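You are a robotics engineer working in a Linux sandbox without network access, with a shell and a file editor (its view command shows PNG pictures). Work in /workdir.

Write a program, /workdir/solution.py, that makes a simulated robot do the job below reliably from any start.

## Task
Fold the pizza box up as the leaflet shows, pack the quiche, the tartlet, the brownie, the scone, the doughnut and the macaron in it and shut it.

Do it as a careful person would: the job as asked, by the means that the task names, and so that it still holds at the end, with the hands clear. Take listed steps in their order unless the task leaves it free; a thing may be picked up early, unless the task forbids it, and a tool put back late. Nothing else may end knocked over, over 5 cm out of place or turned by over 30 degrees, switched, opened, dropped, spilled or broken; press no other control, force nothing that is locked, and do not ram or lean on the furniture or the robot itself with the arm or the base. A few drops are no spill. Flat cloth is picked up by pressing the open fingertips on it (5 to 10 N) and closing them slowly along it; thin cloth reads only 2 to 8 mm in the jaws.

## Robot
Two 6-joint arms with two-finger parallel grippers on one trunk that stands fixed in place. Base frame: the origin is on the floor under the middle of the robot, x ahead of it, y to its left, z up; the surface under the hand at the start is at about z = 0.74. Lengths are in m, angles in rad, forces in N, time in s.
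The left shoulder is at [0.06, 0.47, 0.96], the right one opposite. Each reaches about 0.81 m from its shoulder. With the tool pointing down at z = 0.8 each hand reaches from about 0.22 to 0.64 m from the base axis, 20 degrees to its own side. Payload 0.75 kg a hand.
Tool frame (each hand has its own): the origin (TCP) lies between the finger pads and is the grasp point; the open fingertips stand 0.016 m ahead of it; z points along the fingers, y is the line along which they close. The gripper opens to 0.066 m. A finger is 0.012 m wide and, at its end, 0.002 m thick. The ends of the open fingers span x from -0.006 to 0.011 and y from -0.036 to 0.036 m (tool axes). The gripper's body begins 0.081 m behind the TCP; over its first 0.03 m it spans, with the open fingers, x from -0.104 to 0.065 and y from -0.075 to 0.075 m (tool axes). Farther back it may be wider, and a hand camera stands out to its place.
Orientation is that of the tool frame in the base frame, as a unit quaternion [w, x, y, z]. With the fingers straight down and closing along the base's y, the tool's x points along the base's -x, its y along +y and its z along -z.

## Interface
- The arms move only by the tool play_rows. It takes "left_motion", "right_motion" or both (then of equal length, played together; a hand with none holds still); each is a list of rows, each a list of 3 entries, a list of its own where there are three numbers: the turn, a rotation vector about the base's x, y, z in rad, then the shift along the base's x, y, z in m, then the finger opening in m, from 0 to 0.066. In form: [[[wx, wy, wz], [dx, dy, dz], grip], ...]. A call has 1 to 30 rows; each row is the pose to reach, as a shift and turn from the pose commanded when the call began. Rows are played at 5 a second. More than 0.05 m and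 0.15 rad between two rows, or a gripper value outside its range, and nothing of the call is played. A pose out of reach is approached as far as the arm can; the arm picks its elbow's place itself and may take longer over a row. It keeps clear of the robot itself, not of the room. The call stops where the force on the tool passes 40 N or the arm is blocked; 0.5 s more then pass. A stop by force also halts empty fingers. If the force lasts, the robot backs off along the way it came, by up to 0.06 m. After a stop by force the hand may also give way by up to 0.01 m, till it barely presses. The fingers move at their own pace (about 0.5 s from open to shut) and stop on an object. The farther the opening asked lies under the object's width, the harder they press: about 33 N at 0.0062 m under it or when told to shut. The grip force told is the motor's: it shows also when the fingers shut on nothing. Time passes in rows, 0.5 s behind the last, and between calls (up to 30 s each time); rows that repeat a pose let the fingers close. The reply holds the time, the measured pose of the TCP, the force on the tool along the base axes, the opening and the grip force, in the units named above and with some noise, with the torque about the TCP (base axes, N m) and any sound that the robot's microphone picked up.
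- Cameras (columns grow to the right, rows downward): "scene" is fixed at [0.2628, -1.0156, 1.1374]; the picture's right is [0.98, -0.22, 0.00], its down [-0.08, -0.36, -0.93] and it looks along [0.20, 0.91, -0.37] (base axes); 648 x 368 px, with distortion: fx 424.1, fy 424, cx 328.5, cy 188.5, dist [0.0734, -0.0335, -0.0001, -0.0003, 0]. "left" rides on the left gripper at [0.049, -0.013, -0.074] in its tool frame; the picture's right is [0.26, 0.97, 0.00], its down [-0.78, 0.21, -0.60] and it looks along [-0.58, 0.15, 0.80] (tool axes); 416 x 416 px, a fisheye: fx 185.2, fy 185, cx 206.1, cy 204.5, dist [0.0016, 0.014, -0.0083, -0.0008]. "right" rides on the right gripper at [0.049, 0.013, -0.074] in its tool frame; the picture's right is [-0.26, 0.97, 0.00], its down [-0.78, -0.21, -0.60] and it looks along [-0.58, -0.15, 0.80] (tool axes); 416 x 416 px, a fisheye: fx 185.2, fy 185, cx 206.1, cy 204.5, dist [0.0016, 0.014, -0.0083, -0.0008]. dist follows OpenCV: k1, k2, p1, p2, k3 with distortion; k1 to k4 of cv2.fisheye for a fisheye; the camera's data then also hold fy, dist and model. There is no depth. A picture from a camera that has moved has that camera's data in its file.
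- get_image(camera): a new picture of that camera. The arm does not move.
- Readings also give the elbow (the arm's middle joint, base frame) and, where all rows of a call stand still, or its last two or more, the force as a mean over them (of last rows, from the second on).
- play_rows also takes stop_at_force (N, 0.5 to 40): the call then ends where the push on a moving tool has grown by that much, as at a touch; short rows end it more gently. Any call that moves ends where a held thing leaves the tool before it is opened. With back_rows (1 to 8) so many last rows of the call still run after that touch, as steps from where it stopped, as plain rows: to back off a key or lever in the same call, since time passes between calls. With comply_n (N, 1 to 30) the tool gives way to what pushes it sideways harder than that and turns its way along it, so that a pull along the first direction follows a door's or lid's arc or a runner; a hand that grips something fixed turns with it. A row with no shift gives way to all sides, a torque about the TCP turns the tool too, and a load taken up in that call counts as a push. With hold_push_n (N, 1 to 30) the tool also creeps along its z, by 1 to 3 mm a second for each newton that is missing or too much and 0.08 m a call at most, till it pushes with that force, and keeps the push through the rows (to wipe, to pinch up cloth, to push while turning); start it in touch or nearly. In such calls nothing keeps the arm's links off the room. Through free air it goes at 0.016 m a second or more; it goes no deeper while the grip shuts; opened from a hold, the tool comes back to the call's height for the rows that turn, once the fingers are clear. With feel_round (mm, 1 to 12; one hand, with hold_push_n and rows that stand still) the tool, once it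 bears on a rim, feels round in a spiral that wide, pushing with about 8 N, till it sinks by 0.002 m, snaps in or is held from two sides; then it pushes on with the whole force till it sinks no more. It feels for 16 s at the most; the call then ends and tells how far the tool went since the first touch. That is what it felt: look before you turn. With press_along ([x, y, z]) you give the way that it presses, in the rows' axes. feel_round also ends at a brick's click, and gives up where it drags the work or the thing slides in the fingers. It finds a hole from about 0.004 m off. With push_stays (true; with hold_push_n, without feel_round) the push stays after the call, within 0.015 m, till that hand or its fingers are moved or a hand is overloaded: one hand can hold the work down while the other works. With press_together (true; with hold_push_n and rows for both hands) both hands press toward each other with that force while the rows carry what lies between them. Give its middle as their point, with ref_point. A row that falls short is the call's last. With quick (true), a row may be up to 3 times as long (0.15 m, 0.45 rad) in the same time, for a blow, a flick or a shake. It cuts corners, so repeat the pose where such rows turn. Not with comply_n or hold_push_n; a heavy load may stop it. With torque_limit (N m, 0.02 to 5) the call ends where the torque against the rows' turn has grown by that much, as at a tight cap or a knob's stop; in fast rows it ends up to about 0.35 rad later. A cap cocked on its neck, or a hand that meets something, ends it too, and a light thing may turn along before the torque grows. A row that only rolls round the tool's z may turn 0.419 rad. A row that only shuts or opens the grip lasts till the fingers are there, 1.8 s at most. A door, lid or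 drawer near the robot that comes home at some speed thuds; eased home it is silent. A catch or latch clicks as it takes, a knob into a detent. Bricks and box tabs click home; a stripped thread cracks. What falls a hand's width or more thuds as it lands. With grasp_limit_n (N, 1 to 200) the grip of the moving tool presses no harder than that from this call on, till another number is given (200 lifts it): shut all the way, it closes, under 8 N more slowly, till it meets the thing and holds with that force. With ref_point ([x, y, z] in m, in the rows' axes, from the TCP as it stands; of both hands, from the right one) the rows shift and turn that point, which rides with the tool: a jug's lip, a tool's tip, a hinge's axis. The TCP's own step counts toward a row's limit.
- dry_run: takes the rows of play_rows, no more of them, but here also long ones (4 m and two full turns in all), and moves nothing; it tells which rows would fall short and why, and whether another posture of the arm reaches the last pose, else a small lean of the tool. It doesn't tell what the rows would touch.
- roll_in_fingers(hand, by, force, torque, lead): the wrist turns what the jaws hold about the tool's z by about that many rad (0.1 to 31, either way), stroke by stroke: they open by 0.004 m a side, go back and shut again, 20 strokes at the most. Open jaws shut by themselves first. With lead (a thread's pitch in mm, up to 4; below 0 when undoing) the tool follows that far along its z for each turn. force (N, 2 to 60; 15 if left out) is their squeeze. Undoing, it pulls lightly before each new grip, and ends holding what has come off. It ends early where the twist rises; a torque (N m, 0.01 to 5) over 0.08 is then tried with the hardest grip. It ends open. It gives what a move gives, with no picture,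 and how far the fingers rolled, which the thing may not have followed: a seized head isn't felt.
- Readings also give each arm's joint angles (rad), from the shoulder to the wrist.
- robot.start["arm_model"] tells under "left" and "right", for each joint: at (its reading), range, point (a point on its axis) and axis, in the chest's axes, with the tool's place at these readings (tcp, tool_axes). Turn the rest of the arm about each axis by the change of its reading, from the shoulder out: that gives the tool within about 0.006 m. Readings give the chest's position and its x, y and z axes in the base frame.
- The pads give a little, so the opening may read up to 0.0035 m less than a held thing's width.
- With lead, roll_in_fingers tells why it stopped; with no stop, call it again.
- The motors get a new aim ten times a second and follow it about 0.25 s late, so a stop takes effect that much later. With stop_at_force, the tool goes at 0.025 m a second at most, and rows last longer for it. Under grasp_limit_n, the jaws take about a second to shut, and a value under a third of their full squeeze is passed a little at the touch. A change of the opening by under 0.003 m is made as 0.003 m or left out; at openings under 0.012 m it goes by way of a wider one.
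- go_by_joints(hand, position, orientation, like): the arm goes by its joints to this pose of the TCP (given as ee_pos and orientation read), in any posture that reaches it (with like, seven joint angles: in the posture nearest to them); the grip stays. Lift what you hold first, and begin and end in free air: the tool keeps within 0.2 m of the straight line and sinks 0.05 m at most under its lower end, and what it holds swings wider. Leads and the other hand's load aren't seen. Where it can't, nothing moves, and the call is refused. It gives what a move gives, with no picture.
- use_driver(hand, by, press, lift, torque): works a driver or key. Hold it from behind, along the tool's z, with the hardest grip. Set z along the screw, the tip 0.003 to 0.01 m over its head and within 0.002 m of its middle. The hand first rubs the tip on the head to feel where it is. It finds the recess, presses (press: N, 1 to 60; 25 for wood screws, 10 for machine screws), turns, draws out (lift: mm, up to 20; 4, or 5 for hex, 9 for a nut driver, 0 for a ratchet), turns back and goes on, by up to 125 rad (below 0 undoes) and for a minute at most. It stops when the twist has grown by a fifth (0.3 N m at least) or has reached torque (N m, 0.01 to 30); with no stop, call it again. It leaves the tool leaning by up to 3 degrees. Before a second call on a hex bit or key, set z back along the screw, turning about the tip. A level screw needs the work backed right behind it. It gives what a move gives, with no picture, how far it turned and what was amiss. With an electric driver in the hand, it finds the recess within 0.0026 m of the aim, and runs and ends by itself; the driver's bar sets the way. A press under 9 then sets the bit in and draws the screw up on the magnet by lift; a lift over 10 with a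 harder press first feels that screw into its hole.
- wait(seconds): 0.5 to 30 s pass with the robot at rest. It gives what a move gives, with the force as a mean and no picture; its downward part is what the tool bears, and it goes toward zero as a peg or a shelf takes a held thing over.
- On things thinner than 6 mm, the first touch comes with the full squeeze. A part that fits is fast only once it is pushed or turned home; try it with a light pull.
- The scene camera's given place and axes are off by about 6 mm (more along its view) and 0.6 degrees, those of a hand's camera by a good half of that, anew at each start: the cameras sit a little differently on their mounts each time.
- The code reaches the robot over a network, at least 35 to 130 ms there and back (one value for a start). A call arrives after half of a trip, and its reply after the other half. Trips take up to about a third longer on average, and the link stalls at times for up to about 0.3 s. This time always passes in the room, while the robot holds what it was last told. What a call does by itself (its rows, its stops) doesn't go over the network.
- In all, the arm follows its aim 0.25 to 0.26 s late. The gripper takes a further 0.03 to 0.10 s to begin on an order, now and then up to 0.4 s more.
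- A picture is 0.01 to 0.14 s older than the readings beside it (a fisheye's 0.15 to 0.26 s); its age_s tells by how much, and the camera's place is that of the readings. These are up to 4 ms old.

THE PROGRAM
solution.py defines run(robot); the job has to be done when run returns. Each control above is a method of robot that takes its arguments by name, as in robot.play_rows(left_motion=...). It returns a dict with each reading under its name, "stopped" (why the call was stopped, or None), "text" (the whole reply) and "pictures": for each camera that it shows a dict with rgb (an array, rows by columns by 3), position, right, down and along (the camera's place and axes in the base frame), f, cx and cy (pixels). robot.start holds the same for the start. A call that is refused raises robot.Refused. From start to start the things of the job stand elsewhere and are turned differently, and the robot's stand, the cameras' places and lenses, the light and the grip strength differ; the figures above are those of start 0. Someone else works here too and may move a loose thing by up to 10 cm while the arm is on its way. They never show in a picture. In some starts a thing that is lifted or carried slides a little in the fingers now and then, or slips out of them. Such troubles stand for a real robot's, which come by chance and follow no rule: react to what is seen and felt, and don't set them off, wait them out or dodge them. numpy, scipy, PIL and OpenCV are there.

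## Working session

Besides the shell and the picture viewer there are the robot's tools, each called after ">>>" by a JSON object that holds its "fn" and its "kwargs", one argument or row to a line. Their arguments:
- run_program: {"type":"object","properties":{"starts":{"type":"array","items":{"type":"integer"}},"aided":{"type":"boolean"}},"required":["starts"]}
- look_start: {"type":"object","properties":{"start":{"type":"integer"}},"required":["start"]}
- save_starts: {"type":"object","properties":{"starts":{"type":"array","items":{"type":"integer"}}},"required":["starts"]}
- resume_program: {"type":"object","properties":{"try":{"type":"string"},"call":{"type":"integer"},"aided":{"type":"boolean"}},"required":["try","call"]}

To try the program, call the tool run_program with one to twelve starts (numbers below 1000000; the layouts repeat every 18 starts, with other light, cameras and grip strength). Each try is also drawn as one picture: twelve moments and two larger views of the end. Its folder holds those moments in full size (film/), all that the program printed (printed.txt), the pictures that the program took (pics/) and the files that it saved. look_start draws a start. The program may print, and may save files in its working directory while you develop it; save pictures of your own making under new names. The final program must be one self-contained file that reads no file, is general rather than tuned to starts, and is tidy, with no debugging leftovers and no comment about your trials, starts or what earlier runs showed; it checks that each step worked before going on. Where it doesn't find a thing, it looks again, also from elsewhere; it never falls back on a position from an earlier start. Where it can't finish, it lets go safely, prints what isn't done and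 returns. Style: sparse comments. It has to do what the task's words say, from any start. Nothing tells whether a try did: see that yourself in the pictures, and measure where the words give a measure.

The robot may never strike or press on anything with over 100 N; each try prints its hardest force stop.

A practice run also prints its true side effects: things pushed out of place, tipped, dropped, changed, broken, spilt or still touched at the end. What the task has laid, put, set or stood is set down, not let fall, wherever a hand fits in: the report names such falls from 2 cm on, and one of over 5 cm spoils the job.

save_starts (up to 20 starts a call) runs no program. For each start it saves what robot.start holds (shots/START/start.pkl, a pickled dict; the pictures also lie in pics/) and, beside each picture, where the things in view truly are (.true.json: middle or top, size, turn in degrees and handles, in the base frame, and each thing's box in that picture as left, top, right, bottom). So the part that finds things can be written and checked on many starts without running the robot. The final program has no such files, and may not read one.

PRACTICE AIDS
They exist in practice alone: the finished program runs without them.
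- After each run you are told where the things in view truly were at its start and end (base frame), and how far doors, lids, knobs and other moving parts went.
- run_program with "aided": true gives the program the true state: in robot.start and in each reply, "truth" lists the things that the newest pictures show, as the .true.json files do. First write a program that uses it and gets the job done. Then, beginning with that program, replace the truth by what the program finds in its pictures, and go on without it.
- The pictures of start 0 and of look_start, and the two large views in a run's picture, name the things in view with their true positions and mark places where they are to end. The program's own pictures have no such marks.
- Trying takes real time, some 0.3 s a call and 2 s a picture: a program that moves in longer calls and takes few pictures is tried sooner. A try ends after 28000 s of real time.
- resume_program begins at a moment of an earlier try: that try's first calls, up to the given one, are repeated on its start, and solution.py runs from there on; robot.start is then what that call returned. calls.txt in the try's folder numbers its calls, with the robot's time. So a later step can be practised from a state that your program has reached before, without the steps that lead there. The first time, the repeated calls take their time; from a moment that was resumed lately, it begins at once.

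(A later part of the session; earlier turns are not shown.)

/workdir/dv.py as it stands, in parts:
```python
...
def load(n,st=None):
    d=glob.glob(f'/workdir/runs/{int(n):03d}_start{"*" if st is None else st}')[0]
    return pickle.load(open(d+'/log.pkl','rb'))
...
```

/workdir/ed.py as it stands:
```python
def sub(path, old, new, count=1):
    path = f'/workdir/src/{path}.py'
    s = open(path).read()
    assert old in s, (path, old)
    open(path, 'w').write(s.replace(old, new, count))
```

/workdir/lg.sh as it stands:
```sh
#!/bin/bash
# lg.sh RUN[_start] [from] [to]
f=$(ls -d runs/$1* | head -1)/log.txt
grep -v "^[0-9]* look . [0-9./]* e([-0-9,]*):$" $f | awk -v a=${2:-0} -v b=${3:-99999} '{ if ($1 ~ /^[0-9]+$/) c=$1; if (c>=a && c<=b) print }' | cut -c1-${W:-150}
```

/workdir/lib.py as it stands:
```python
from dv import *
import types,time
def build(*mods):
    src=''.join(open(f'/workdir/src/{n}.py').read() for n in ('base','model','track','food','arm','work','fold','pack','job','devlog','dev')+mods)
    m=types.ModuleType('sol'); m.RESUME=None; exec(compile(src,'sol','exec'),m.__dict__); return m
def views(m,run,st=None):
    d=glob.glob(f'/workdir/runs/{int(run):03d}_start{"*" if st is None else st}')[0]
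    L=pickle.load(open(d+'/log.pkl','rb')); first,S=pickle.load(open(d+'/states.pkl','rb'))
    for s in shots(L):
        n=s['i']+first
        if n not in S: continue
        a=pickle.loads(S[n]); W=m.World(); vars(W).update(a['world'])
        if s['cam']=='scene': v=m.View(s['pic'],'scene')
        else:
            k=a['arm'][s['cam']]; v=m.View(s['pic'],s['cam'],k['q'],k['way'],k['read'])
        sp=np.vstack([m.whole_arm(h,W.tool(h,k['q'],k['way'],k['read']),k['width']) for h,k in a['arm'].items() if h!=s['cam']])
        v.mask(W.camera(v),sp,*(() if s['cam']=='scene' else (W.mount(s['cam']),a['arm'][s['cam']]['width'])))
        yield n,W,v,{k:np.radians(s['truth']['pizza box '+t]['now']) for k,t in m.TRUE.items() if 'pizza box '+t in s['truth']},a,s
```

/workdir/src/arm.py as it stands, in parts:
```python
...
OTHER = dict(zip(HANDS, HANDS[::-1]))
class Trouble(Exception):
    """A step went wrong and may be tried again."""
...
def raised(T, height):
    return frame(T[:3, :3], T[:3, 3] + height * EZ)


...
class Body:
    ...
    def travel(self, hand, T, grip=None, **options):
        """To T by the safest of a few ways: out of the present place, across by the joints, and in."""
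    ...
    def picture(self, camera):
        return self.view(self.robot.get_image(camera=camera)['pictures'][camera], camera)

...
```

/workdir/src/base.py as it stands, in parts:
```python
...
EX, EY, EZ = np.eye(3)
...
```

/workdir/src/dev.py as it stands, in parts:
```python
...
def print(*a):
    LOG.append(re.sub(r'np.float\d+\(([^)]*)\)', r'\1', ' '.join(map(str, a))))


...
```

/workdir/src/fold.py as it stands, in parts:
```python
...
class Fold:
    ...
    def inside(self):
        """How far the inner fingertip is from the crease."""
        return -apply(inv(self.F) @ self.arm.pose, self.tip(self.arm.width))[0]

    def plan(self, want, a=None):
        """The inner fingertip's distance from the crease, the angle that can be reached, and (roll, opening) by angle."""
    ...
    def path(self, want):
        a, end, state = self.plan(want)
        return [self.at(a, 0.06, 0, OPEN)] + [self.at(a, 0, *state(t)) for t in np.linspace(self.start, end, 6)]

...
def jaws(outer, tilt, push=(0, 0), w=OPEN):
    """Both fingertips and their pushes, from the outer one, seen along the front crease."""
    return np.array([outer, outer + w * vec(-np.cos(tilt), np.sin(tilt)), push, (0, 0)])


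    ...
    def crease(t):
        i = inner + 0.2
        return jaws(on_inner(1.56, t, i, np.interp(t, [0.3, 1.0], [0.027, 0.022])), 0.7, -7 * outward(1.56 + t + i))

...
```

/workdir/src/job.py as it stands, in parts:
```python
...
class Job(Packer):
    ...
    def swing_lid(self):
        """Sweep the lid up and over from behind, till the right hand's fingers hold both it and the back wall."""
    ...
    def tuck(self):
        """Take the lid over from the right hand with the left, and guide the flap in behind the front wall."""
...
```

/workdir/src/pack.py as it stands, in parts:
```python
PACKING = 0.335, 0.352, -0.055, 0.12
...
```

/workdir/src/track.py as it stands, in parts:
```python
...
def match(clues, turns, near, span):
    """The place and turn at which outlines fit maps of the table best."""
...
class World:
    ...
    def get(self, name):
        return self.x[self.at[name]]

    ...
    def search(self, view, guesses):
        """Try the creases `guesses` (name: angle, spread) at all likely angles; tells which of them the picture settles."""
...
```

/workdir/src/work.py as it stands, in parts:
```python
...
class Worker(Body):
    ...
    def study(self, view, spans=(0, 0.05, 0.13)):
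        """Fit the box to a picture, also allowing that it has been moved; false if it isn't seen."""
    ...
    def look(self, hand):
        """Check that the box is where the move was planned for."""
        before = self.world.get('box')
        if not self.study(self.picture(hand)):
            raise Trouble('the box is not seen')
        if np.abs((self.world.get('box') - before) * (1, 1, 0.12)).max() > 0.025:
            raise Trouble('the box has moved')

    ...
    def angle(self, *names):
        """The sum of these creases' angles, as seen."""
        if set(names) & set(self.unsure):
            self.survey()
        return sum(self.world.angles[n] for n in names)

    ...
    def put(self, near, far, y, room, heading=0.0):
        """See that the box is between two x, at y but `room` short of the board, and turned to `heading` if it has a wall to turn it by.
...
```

```bash
cd /workdir && W=150 ./lg.sh 096_start5 796 880 | sed 's/\[[a-z+-]*~[0-9]* !\] *//g'; echo; W=150 ./lg.sh 096_start9 671 700 | sed 's/\[[a-z+-]*~[0-9]* !\] *//g'; cat src/pack.py; sed -n 296,345p src/job.py
```

```text
796 look l 0.89/258 e(10,-4,-1) :
796 see macaron 1.00 (305,-4,743) e(10,-6) z754 tilt0
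796 == shutting the lid:
  chose left 0.6 cost 0.60 strain 0.00
799 look l 0.88/286 e(9,-4,-1) :
802 on wall: l(1,1,1) w66 g0 F(-1,1,15)
  chose right -1 0.0 cost 0.00 strain 0.00
805 look r 0.50/242 0.50/188 0.72/151 e(-4,-32,3) :
shutting the lid: the box has moved
813 look r 0.00/0 0.00/0 0.00/22 LOST e(-4,-32,3) [back~52 lead 12 !] [lid~46 lead 9 !] [flap~57 lead 0]:
  doubts {'side-': (88, 70), 'side+': (87, 87)}
816 look r 0.46/276 0.61/261 0.32/122 e(0,-15,-0) [back~18 lead -1] [lid~-5 lead -1] [flap~57 lead -1]:
816 == shutting the lid:
  chose left 0.6 cost 0.60 strain 0.00
822 look l 0.88/283 e(8,-10,-2) :
  touch 3
827 on wall: l(1,1,3) w66 g0 F(-1,1,16)
  chose right -1 0.0 cost 0.00 strain 0.00
  doubts {'wing-': (84, 84), 'side-': (84, 84), 'back': (17, 17)}
830 look r 0.45/180 0.47/166 0.27/244 e(11,-11,-1) :
833 lid 34: lid=3 r(1,-0,1) w0 g26 F(1,-1,-2)
834 lid 69: lid=9 r(1,-1,1) w10 g0 F(-1,-1,-2)
835 lid 109: back=90 r(2,-1,-1) w66 g0 F(-2,-2,1)
836 lid 126: lid=31 r(3,-2,-1) w66 g0 F(-2,-3,1)
837 lid 143: lid=49 r(3,-1,-0) w66 g0 F(-1,-4,2)
839 lid 155: lid=59 r(1,1,2) w66 g0 F(0,-3,3)
  chose left -1 -0.15 cost 0.54 strain 0.39
  doubts {'side-': (85, 85)}
842 look l 0.88/241 e(8,-10,-1) : box(334,-43,741,0,t0)
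847 on lid: lid=71 l(1,1,-0) w53 g0 F(2,-2,-0) r(-1,3,1) w66 g0 F(-1,-1,1)
848 step (w46): flap=75 l(-1,0,-2) w46 g0 F(2,-2,-0)
849 step (w41): lid=72 flap=95 l(-2,-1,-1) w41 g1 F(2,1,-0)
850 step (w35): flap=112 l(-2,-1,1) w35 g2 F(1,2,-0)
851 look l 0.92/220 e(8,-8,-1) :
852 step (w34): lid=77 l(-1,-2,1) w35 g1 F(0,3,2)
853 step (w34): lid=81 l(-0,-1,1) w35 g1 F(-0,2,2)
854 step (w30): back=88 lid=83 flap=99 l(2,0,1) w30 g2 F(-2,5,1)
855 step (w60): lid=85 flap=91 l(-1,-0,-2) w60 g1 F(-2,2,2)
856 look l 0.89/182 e(8,-8,-2) [flap~92 lead 12]:
857 step (w60): flap=88 l(-2,2,-4) w60 g0 F(0,-1,2)
858 step (w60): flap=85 l(-1,1,2) w60 g0 F(-2,4,14)
869 look l 0.85/214 e(11,-8,-1) [back~85 lead 20] [lid~93 lead 6] [flap~86 lead 3]: w-=88 lid=94
874 look r 0.87/296 e(13,-5,-2) [flap~86 lead 3]:
LEFT []

671 see quiche 0.99 (620,332,750) e(-3,9) z759 tilt0
671 see tartlet 0.92 (547,369,750) e(-4,8) z759 tilt0
671 see brownie 0.96 (584,258,750) e(-2,8) z760 tilt0 turn e-2
671 see scone 0.98 (511,296,750) e(-2,8) z763 tilt0
671 see doughnut 0.99 (545,188,750) e(-3,11) z761 tilt0
671 see macaron 1.00 (473,224,750) e(-2,9) z761 tilt0
671 == packing the quiche: back=14
  chose left 0.15 0.75 cost 0.91 strain 0.54
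  chose left -0.84 0.75 cost 0.18 strain 0.00
674 see quiche 0.97 (612,337,750) e(-11,14) z759 tilt0
677 gripped: l(-0,-1,-0) w48 g5 F(-3,0,1)
679 look l 0.83/95 e(-3,2,0) :
681 set: l(2,0,1) w48 g5 F(-2,3,1)
683 look l 0.93/107 e(2,8,1) :
683 see quiche 0.99 (388,-125,743) e(4,5) z752 tilt0
683 == packing the quiche:
  chose left 0.15 0.75 cost 0.93 strain 0.55
  chose left -1.07 0.75 cost 0.60 strain 0.60
686 see quiche 0.98 (390,-128,743) e(6,2) z752 tilt0
691 gripped: l(-1,1,-3) w48 g4 F(1,-2,-1)
693 look l 0.84/89 e(-1,9,0) :
695 set: l(-1,-1,3) w48 g4 F(-3,4,0)
697 look l 0.92/111 e(1,9,1) :
697 see quiche 0.95 (385,-103,743) e(4,6) z752 tilt0
697 == packing the tartlet:
  chose left 0 0.52 cost 0.56 strain 0.39
  chose left -0.8 0.52 cost 0.18 strain 0.00
700 see tartlet 0.86 (545,373,750) e(-6,12) z759 tilt0


PACKING = 0.335, 0.352, -0.055, 0.12
PLACES = {name: vec(u, v) for name, (v, u) in zip(PASTRIES, product((-0.058, -0.005, 0.049), (0.036, -0.036)))}
CARRY = TABLE + 0.062


def grasp(point, heading, tilt):
    """The tool round a pastry that stands at `point`, with its fingers pointing down and toward `heading`."""
    out = rz(heading) @ EX
    R = aim(out * np.sin(tilt) - EZ * np.cos(tilt), -out)
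    return held(R, point + 0.0115 * EZ, vec(0.003, 0, 0.011))


def carried(T, point):
    return raised(T, CARRY - point[2])


class Packer(Worker):
    """Finding the pastries and setting them in the box with the left hand."""

    def floor(self, point):
        for T, shape, z in ((self.world.box, PANELS['base'][3], TABLE + CARD), (self.board, BOARD, BOARD_TOP)):
            if beyond(apply(inv(T), [point]), shape)[0] < 0:
                return z
        return TABLE

    def sight(self, view, name, near, span):
        """Note where a pastry stands, if this picture shows it within `span` of `near`."""
        self.food.pop(name, None)
        for span in (span, 0.0):
            score, near, turn = find_pastry(view, self.world.camera(view), name, vec(*near[:2], self.floor(near)), span,
                                            [point for point, _ in self.food.values()])
        spotted(self, name, (score, near, turn))  #dev
        if score > 0.7:
            self.food[name] = near, turn
        return name in self.food

    def find_food(self, names):
        """Look at the board, the box and the table round them, till these pastries are found."""
        board, box = self.board[:3, 3], self.world.box[:3, 3]
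        points = [board, box, (board + box) / 2] + [board + 0.13 * rz(a) @ EX for a in (0, 1.57, 3.14)]
        self.park('right')
        for point in points:
            for _, T in self.vantages(['left'], point, 0.21, 0.2)[:1]:
                self.travel('left', T, OPEN)
                view = self.calibrate(self.picture('left'))
                if point is board:
                    self.board = find_board(self.world, [view])
                if point is box:
                    self.study(view)
                names = [name for name in names if not self.sight(view, name, point, 0.12)]
                self.obstruct()
            if not names:
                return
        raise Trouble('not found: ' + ', '.join(names))

    def in_box(self, name):
        return apply(inv(self.world.box), self.food[name][0])[:2]

    def packed(self, name, slack=0.015):
        if name not in self.food:
            self.find_food([n for n in PASTRIES if n not in self.food])
        return np.linalg.norm(self.in_box(name) - self.place_for(name)) < slack and np.abs(self.in_box(name)).max() < 0.07

    def place_for(self, name):
        """The pastry's place in the box, or the nearest that is free."""
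        places = np.array(list(product(np.linspace(-0.036, 0.036, 13), np.linspace(-0.062, 0.052, 39))))
        costs = np.linalg.norm(places - PLACES[name], axis=1)
        for other in set(self.food) - {name}:
            apart = np.linalg.norm((places - self.in_box(other)) * (0.85, 1), axis=1)
            costs += 20 * (PASTRIES[name][0] + PASTRIES[other][0] + 0.003 - apart).clip(0)
        return places[costs.argmin()]

    def pack(self, name):
        arm, wide = self.arm['left'], 2 * PASTRIES[name][0] + 0.009

        def place():
            return apply(self.world.box, (*self.place_for(name), CARD / 2))

        def setting(hand, spin, tilt):
            T = grasp(place(), self.world.get('box')[2] - np.pi / 2 + spin, tilt)
            return [carried(T, place()), raised(T, 0.025), raised(T, 0.001)]

        def taking(hand, heading, tilt):
            point, turn = self.food[name]
            T = grasp(point, heading + wrap(4 * (turn - heading)) / 4 * (name == 'brownie'), tilt)
            return [carried(T, point), raised(T, 0.025), T]

        self.put(*PACKING)
        self.park('right')
        self.obstruct(name)
        tilts = np.arange(0, 0.76, 0.075)
        to = self.choose(product(['left'], (0, 0.15, 0.3), tilts), setting, lambda hand, spin, tilt: spin + 0.3 * tilt, width=wide, tips=0)
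        out = np.arctan2(*(self.food[name][0] - SHOULDER['left'])[1::-1])
        how = self.choose(product(['left'], out + np.arange(-1.2, 1.21, 0.3), tilts), taking,
                          lambda hand, heading, tilt: 0.3 * abs(heading - out) + 8 * (tilt - to[2])**2, tips=0)
        self.travel('left', taking(*how)[0], OPEN)
        point = self.food[name][0]
        if not self.sight(self.calibrate(self.picture('left')), name, point, 0.0) or np.linalg.norm(self.food[name][0] - point) > 0.025:
            raise Trouble('it has moved')
        (above, _, T), point = taking(*how), self.food.pop(name)[0]
        self.move('left', above)
        self.move('left', T, step=0.015, exact=0.002)
        self.play('left', [T] * 9, 0.0, grasp_limit_n=3.5)
        tell(self, 'gripped', 'left')  #dev
        try:
            self.carry(line(T, above, 0.012) + line(above, setting(*to)[0], 0.025))
            self.look('left')
            self.set_down(*setting(*to)[::2])
        except Trouble:
            for _ in range(3):
                with suppress(Trouble):
                    if arm.grip == 0:
                        self.set_down(above, T)
            raise
        view = self.picture('left')
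        self.study(view)
        self.sight(view, name, place(), 0.03)

    def carry(self, poses):
        if self.arm['left'].width > 0.03:
            self.play('left', poses, free=True, carrying=True)
        if self.arm['left'].width <= 0.03:
            raise Trouble('it has slipped from the fingers')

    def set_down(self, above, T):
        arm = self.arm['left']
        self.carry(through([arm.goal, raised(arm.goal, above[2, 3] - arm.goal[2, 3]), above], 0.02))
        self.carry(line(above, T, 0.012) + [T])
        tell(self, 'set', 'left')  #dev
        self.play('left', [T] * 4 + line(T, raised(above, 0.02), 0.015), min(OPEN, arm.width + 0.009), free=True)
            return straddle(self.world.crease('back'), c, pitch, state)

        states = pressing(0.9), tucking(1.25, self.world.angles['flap'] - 0.2), tucking(1.37, 1.95), pressing(1.6)
        _, c, pitch = self.choose(product(['left'], (-1, 1), PITCHES),
                                  lambda hand, *k: [straddle(self.world.crease('back'), *k, state)[0] for state in states],
                                  lambda hand, c, pitch: abs(pitch), margin=-1)
        self.travel('left', *at(jaws(vec(-0.228, 0.15), -0.65))[:2])
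        self.look('left')
        lid, flap = self.world.angles['lid'], self.world.angles['flap']
        self.move('left', raised(self.arm['left'].goal, 0.04))
        self.move('left', *at(pressing(lid - 0.15))[:2])
        self.move('left', *at(tucking(1.25, flap - 0.2))[:2], step=0.01, exact=0.002)
        tell(self, 'on lid', HANDS)  #dev
        self.expect('flap', 1.2, 0.5)
        self.follow(at, [tucking(1.25, a, push=(a - flap) / (1.9 - flap)) for a in np.linspace(flap, 1.9, 4)], 0.5)
        self.unsure = {}
        for name, angle, spread in zip(LID, (1.55, 1.27, 1.85), (0.05, 0.05, 0.1)):
            self.world.set_angle(name, angle, spread)
        self.look('left')
        self.follow(at, [tucking(1.25, 1.9), tucking(1.31, 1.95), tucking(1.37, 1.95), tucking(1.42, 1.9, 0.018, 0.6)], 0.5)
        self.follow(at, [tucking(1.42, 1.9, 0.018, 0.6), pressing(1.42)], 0)
        self.world.set_angle('lid', 1.43, 0.05)
        self.expect('flap', 1.35, 0.4)
        self.look('left')
        if self.world.angles['flap'] < 1.3:
            raise Trouble('the flap is outside')
        self.follow(at, [pressing(lid, force) for lid, force in ((1.42, 2), (1.52, 4), (1.61, 7))], 0)

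    def shut(self):
        try:
            if self.angle('back', 'lid') < 2.75:
                self.put(*PACKING)
                self.swing_lid()
            self.tuck()
            self.take(self.robot.wait(seconds=15))
        except Trouble:
            for name, angle in zip(LID, (0.9, 0.8, 1.0)):
                self.expect(name, angle, 0.35)
            raise
        self.move('right', backed(raised(self.arm['right'].goal, 0.01), 0.08))
        self.move('left', raised(self.arm['left'].goal, 0.1), step=0.01)
        self.unsure = {}
        for hand in HANDS:
            self.park(hand)
        self.take(self.robot.wait(seconds=10))
        for name in LID:
            self.expect(name, 1.5, 0.1 if name == 'flap' else 0.3)

    def begin(self):
        pictures = self.robot.start['pictures']
```

```bash
cd /workdir && cat t14.py; python3 t14.py 96/5:805 96/5:830 96/5:816 2>&1 | tail -3; grep -h "^80[0-9] look\|^830 look" runs/096_start5/log.txt | cut -c1-200; for s in 6 9; do grep -A8 "== shutting" runs/096_start$s/log.txt | grep "look r" | cut -c1-100; done
```

```text
from lib import *
m=build()
ims=[];lab=[]
for arg in sys.argv[1:]:
    run,call=arg.split(':'); run,_,st=run.partition('/')
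    for n,W,v,T,a,s in views(m,run,st or None):
        if n==int(call):
            C,(p,pts,uv,nn,g,t,cr,free)=W.marks(v,W.frames(),True)
            im=cv2.resize(np.clip(v.cam['rgb']*1.25,0,255).astype(np.uint8),None,fx=1.5,fy=1.5,interpolation=cv2.INTER_CUBIC).copy()
            e=cv2.Canny(cv2.resize(v.robot*255,None,fx=1.5,fy=1.5),50,100)>0; im[e]=(255,0,0)
            for (x,y),f in zip(uv*1.5+.25,free): cv2.circle(im,(int(x),int(y)),1,(0,255,0) if f else (0,0,255),-1)
            ims.append(im[:520]);lab.append(arg)
sheet(ims,2,labels=lab)
805 look r 0.50/242 0.50/188 0.72/151 e(-4,-32,3) [top~82 !] [inner~107 !]:
830 look r 0.45/180 0.47/166 0.27/244 e(11,-11,-1) [s-~84 !] [fe+~84 !] [fe-~83 !] [top~81 !] [inner~108 !]:
743 look r 0.48/221 0.37/202 0.31/224 e(2,1,-1) [fe+~85 !] [top~72 !] [inner~118 !]:
774 look r 0.46/218 0.46/218 0.49/216 e(-1,5,1) [fe+~85 !] [inner~98 !]:
```

View /workdir/v/a.png

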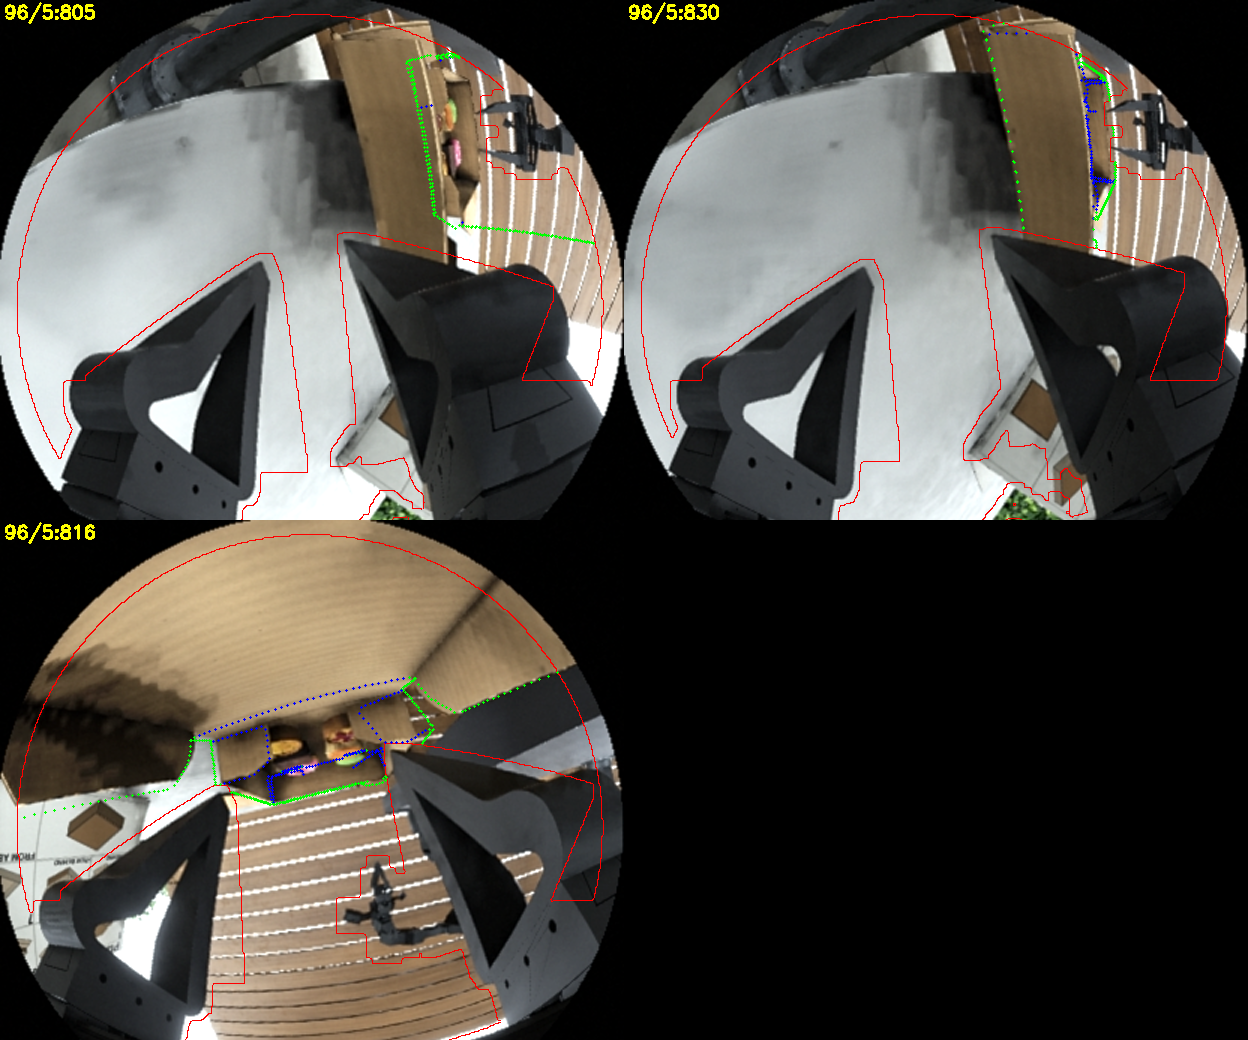

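```bash
cd /workdir && cat > t42.py <<'EOF'
# one line per stroke
import sys,glob,re
for d in sorted(glob.glob(f'/workdir/runs/{sys.argv[1]}*')):
    print('##',d.split('/')[-1]); cur=None; ang={}; box=None; out=[]
    def flush():
        if cur and cur[2] and (len(sys.argv)<3 or re.search(sys.argv[2],cur[1]+('F' if any(k.startswith('c') for k in cur[2]) else 'N'))): print(cur[0],cur[1],' '.join(cur[2]))
    for l in open(d+'/log.txt'):
        m=re.match(r'(\d+) == folding the (\S+?):',l)
        if m or ' == ' in l:
            flush(); cur=(m[1],m[2],[]) if m else None
        for k,v in re.findall(r'(?<![\[\w])(s[+-]|w[+-]|flap)=(-?\d+)',l): ang[k]=int(v)
        b=re.search(r'box\((-?\d+),(-?\d+)',l); mv=''
        if b:
            nb=(int(b[1]),int(b[2]))
            if box: mv='>%d'%round(((nb[0]-box[0])**2+(nb[1]-box[1])**2)**.5)
            box=nb
        if not cur: continue
        key={'side-':'s-','side+':'s+','wing-':'w-','wing+':'w+','flap':'flap'}.get(cur[1])
        if not key: continue
        m=re.match(r'\d+ (bend|catch) (\S+).*\(w(\d+)\) a(-?\d+):.* w(\d+) g(\d+)',l)
        if m: cur[2].append(('c' if m[1]=='catch' else f'{m[2]}:{ang.get(key)}')+f'/d{int(m[3])-int(m[5])}a{m[4]}{mv}')
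        if re.match(r'\d+ look',l) and cur[2] and not cur[2][-1].startswith('='): cur[2].append(f'={ang.get(key)}')
    flush()
EOF
python3 t42.py 096 'side'
```

```text
## 096_start1
0 side- c/d2a8 4:5/d-1a8 20:21/d-1a9 36:32/d10a2>3 59:11/d18a2 =11
36 side- c/d5a7 11:16/d0a8 27:33/d1a7 43:45/d8a5>6 66:66/d6a6 =35
62 side- 67:67/d6a17 99:100/d9a13 131:126/d5a13 145:134/d3a13 =77
85 side- 108:86/d1a45 140:133/d2a46 148:138/d-1a46 =82
107 side+ c/d0a10 4:5/d-2a11 20:21/d-2a12>4 36:11/d18a8>6 =11
129 side+ c/d4a8 11:14/d0a11 27:26/d9a9>9 43:39/d8a9 68:61/d6a11>3 =29
151 side+ 56:60/d7a11 87:90/d8a11>5 89:90/d7a13>3 =47
166 side+ 77:85/d9a27 108:109/d2a27 140:135/d1a25 145:135/d3a24>3 =77
183 side+ 107:94/d-1a47 139:128/d1a45 148:135/d-1a47>4 =80
207 side+ 110:93/d0a50 142:135/d1a47 152:135/d1a49>7 =80
## 096_start5
0 side- c/d1a8 4:4/d-2a9 20:21/d-2a10 36:12/d15a4 =12
33 side- c/d4a5 11:16/d-3a6 27:33/d3a3>3 43:46/d7a3>3 64:66/d5a4 =35
50 side- 66:74/d5a21 98:102/d8a16 129:126/d4a14 145:132/d1a14 =76
75 side- 107:95/d-1a45>3 138:135/d-1a45 148:138/d0a41 =82
98 side+ c/d3a6 4:4/d-1a9 20:21/d-1a10>3 36:8/d17a9 =8
121 side+ c/d2a9 11:12/d0a11 27:29/d1a12 43:37/d10a8>10 68:59/d7a12 =27
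142 side+ c/d11a8 11:36/d10a9 27:59/d15a9 =29
158 side+ 59:63/d4a16 90:103/d10a16 95:105/d9a18 =57
171 side+ 88:74/d1a31>6 119:99/d3a31 145:124/d2a31 =71
185 side+ 101:94/d1a39 132:116/d1a39>4 148:134/d1a41 =79
207 side+ 110:71/d2a48>16 141:101/d3a47 152:120/d2a47 =79
## 096_start6
0 side- c/d3a8 4:4/d0a8 20:21/d0a9 36:11/d18a2 =11
34 side- c/d4a7 11:15/d-1a8 27:31/d-1a8 43:42/d8a4>6 66:62/d6a6 =29
51 side- 61:60/d3a15 93:77/d6a8>7 100:83/d6a8 =42
72 side- 74:81/d7a25 106:107/d3a24 137:132/d2a20 145:134/d3a17 =78
98 side- 109:91/d1a48 140:135/d1a48 148:138/d-1a47 =82
120 side+ c/d-2a12 4:4/d-3a14 20:21/d-2a15>4 36:12/d18a12>3 =12
143 side+ c/d4a9 11:16/d1a10 27:32/d1a11 43:43/d9a7>9 68:65/d7a10 =35
159 side+ 65:68/d6a18 97:99/d9a15 108:107/d6a18>4 =57
173 side+ 87:86/d2a33 118:111/d-1a33 145:135/d1a29 =78
189 side+ 109:98/d-2a50 140:135/d1a47 148:137/d1a47>4 =81
211 side+ 112:92/d0a51 143:134/d2a49 152:136/d1a49>7 =81
## 096_start9
0 side- c/d2a6 4:4/d-4a7 20:22/d-2a9 36:33/d7a3>5 59:52/d6a5 =22
32 side- c/d8a5 11:27/d2a6 27:42/d12a-0 43:57/d13a5>7 64:77/d12a7 =38
58 side- 69:73/d8a16 101:105/d9a17 132:131/d4a16 145:139/d2a16 =81
73 side- 121:81/d6a48 148:125/d1a50 =81
96 side+ c/d-2a11 4:5/d-2a13 20:21/d-1a13>3 36:10/d18a10 =10
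119 side+ c/d5a6 11:14/d0a9 27:29/d5a6>6 43:42/d7a6 66:63/d5a8>3 =30
137 side+ 60:62/d6a16>4 91:83/d7a15>8 97:88/d6a15 =44
150 side+ 75:77/d6a24 106:104/d3a24 138:134/d4a22 145:134/d2a25>4 =78
165 side+ 108:72/d2a48>17 140:98/d1a49 148:112/d2a48 =79
189 side+ 109:95/d0a48 =79
210 side+ 110:94/d-2a53 142:131/d1a49 152:136/d1a48>5 =80
```

```bash
cd /workdir && cp src/fold.py src/fold_v3.py && cp src/job.py src/job_v3.py && python3 - <<'EOF'
import sys; sys.path.insert(0,'/workdir')
from ed import sub
sub('track', "return np.zeros(0), np.zeros((0, len(self.x))), np.zeros(0, bool), panel, crease", "return np.zeros(0), np.zeros((0, len(self.x))), np.zeros(0, bool), panel[:0], crease[:0]") if False else None
EOF
cat ed.py; cat src/dev.py src/devlog.py src/run.py src/main.py
```

```text
def sub(path, old, new, count=1):
    path = f'/workdir/src/{path}.py'
    s = open(path).read()
    assert old in s, (path, old)
    open(path, 'w').write(s.replace(old, new, count))


TRUE = {'side+': 'left side', 'side-': 'right side', 'front ear+': 'left front ear', 'front ear-': 'right front ear',
        'back ear+': 'left back ear', 'back ear-': 'right back ear', 'wing+': 'left lid wing', 'wing-': 'right lid wing',
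        'front': 'front wall', 'top': 'wall top', 'inner': 'inner wall', 'back': 'back wall', 'lid': 'lid', 'flap': 'lid flap'}
SHORT = {k: k.replace('front ear', 'fe').replace('back ear', 'be').replace('side', 's').replace('wing', 'w') for k in TRUE}
SEEN, LOG = {}, []
import builtins as _bi


def print(*a):
    LOG.append(re.sub(r'np.float\d+\(([^)]*)\)', r'\1', ' '.join(map(str, a))))


def truth(reply):
    return {t['name']: t for t in reply.get('truth', [])}


def tell(B, label, hand=None, least=1.5):
    reply = B.robot.log[-1][2]
    t = truth(reply)
    s = f'{B.robot.count} {label}:'
    for k, n in TRUE.items():
        a = t.get('pizza box ' + n)
        if a and abs(a['now'] - SEEN.get(k, 0)) > least:
            s += f" {SHORT[k]}={a['now']:.0f}"
            SEEN[k] = a['now']
    if 'pizza box' in t:
        b = t['pizza box']
        p = vec(*np.multiply(b['centre'], 1e3), wrap(np.radians(b['yaw'] - 180)) * 57.3, b['tilt'])
        if np.abs(p - SEEN.get('box', 0)).max() > 2.5:
            s += " box(%.0f,%.0f,%.0f,%.0f,t%.0f)" % tuple(p)
            SEEN['box'] = p
    for h in ([hand] if isinstance(hand, str) else hand or []):
        a = B.arm[h]
        p = (apply(a.pose, TIP) - apply(a.goal, TIP)) @ B.world.box[:3, :3] * 1e3
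        s += f" {h[0]}({p[0]:.0f},{p[1]:.0f},{p[2]:.0f}) w{a.width*1e3:.0f} g{a.squeeze:.0f} F({a.force[0]:.0f},{a.force[1]:.0f},{a.force[2]:.0f})"
    s += ''.join(f' <{k}: {v}>' for k, v in reply.items() if 'hear' in k)
    print(s)


def looked(B, view, tried, settled):
    t, W = truth(B.robot.log[-1][2]), B.world
    s = f'look {view.hand[0]} ' + ' '.join(f'{a:.2f}/{n}' for a, n in tried) + (' LOST' if settled is None else '')
    if 'pizza box' in t:
        b = t['pizza box']
        s += ' e(%.0f,%.0f,%.0f)' % tuple((W.get('box') - [*b['centre'][:2], wrap(np.radians(b['yaw'] - 180))]) * [1e3, 1e3, 57.3])
    else:
        s += ' at(%.0f,%.0f,%.0f)' % tuple(W.get('box') * [1e3, 1e3, 57.3])
    for k, n in TRUE.items():
        a, est = t.get('pizza box ' + n), np.degrees(W.angles[k])
        if k in B.unsure or a and abs(a['now'] - est) > 5:
            s += f' [{SHORT[k]}~{est:.0f}' + (f' lead {W.leads.get(k, -1):.0f}' if k in B.unsure else '') + (' !' if a and abs(a['now'] - est) > 5 else '') + ']'
    tell(B, s)


def begin(robot, cls):
    now = vec(*robot.start['left_ee_pos'], *robot.start['right_ee_pos'])
    B = thaw(cls, robot, RESUME[min(RESUME, key=lambda k: np.abs(now - k).sum())]) if RESUME else cls(robot)
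    robot.B = B
    return B


def run(robot):
    import traceback, time
    np.set_printoptions(precision=4, suppress=True, linewidth=170)
    robot = Logged(robot)
    t0 = time.process_time()
    try:
        job(robot)
    except Exception:
        print(traceback.format_exc())
    finally:
        robot.save()
        open('log.txt', 'w').write('\n'.join(LOG) + '\n')
        _bi.print(f'{robot.count} calls, cpu {time.process_time() - t0:.0f}', *[k for k in LOG if not k[0].isdigit() and not k.startswith('  chose')][-4:], sep='\n')


def spotted(B, name, found):
    t = truth(B.robot.log[-1][2]).get(name)
    s = f'{B.robot.count} see {name} {found[0]:.2f} ({found[1][0]*1e3:.0f},{found[1][1]*1e3:.0f},{found[1][2]*1e3:.0f})'
    if t:
        s += ' e(%.0f,%.0f) z%.0f tilt%.0f' % (*((found[1] - t['centre'])[:2] * 1e3), t['centre'][2] * 1e3, t['tilt'])
        if name == 'brownie':
            s += ' turn e%.0f' % (np.degrees(wrap(4 * (found[2] - np.radians(t['yaw'])))) / 4)
    print(s)


import pickle as _pk, base64 as _b64, copy as _cp


class Logged:
    def __init__(self, robot):
        self.r, self.log, self.states, self.first = robot, [], {}, 0
        self.start, self.Refused = robot.start, robot.Refused
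        self.log.append(('start', {}, robot.start, None))
        self.note, self.B = None, None

    def __getattr__(self, name):
        def call(**kw):
            if self.B is not None:
                self.states[self.count] = freeze(self.B)
            r = getattr(self.r, name)(**kw)
            self.log.append((name, kw, r, self.note))
            self.note = None
            return r
        return call

    @property
    def count(self):
        return self.first + len(self.log) - 1

    def save(self):
        if self.B is not None:
            self.states[self.count] = freeze(self.B)
        _pk.dump(self.log, open('log.pkl', 'wb'))
        _pk.dump((self.first, self.states), open('states.pkl', 'wb'))


def freeze(B):
    d = {k: v for k, v in vars(B).items() if k not in ('robot', 'world', 'arm')}
    return _pk.dumps(dict(body=d, world={k: v for k, v in vars(B.world).items() if k != 'debug'},
                          arm={h: {k: v for k, v in vars(a).items() if k != 'world'} for h, a in B.arm.items()}))


def thaw(cls, robot, text):
    first, raw = _pk.loads(_b64.b64decode(text))
    s = _pk.loads(raw)
    B = cls.__new__(cls)
    s['body'].pop('packed', None)
    vars(B).update(s['body'])
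    B.robot, B.world, B.arm = robot, World(), {}
    vars(B.world).update(s['world'])
    for h in HANDS:
        a = B.arm[h] = Arm.__new__(Arm)
        vars(a).update(s['arm'][h])
        a.world = B.world
        vars(a).setdefault('extra', np.zeros(6))
    robot.first = first
    vars(B).setdefault('fixtures', [])
    vars(B).setdefault('slack', 1.0)
    vars(B).setdefault('held', None)
    vars(B).setdefault('touch_ups', dict.fromkeys(SIDES, 3))
    if B.arm['right'].grip > 0: B.held = None
    return B


def run(robot):
    left = Job(robot).work()
    print('Not done: ' + ', '.join(left) if left else 'The box is folded, packed and shut.')


def job(robot):
    B = begin(robot, Job)
    print('LEFT', B.work()[:1])
```

```bash
cd /workdir && python3 - <<'EOF'
import sys; sys.path.insert(0,'/workdir')
from ed import sub
sub('track', "np.zeros(0, bool), panel, crease", "np.zeros(0, bool), panel[:0], crease[:0]")
sub('fold', """            elif self.flat and last < 0.5:
                angles, squeeze = np.r_[last, np.linspace(last, last + 0.28, 9)], 15
            else:
                angles, squeeze = np.linspace(last, min(end, last + 0.55), 7)[1:], 12 if self.flat else 9
""", """            elif self.flat:
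                # The more the hand rolls, the more its own press shuts the jaws.
                angles, squeeze = np.r_[last, np.linspace(last, last + 0.28, 9)], np.interp(last - self.start, [0.07, 0.35, 0.63], [14, 9, 5])
            else:
                angles = np.linspace(last, min(end, last + 0.55), 7)[1:]
                squeeze = 6 if last < 1.3 else 9
""")
sub('fold', """            a, end, state = self.plan(want, np.clip(self.inside(), 0.002, a))
""", """            a, end, state = self.plan(self.start + 0.9, np.clip(self.inside(), 0.002, a))
""")
sub('fold', "while holding and last < end - 0.01:", "while holding and last < end - 0.05:")
sub('work', """        if not self.study(self.picture(hand)):
            raise Trouble('the box is not seen')""", """        pinned = self.held or self.arm[OTHER[hand]].load.any()
        if not self.study(self.picture(hand), SPANS[:1] if pinned else SPANS):
            raise Trouble('the box is not seen')""")
sub('work', "def study(self, view, spans=(0, 0.05, 0.13)):", "def study(self, view, spans=SPANS):")
sub('work', "CORNER = 0.0049 * EX\n", "CORNER = 0.0049 * EX\nSPANS = 0, 0.05, 0.13\n")
sub('job', """        self.travel('right', raised(T, 0.03), w)
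        self.look('right')
""", """        self.travel('right', raised(T, 0.03), w)
""")
sub('job', """        try:
            if self.angle('back', 'lid') < 2.75:
                self.put(*PACKING)
                self.swing_lid()
            self.tuck()
""", """        if self.angle('back', 'lid') < 2.75:
            self.put(*PACKING)
            self.swing_lid()
        try:
            self.tuck()
""")
EOF
./mk.py main
```

```text
(no output)
```

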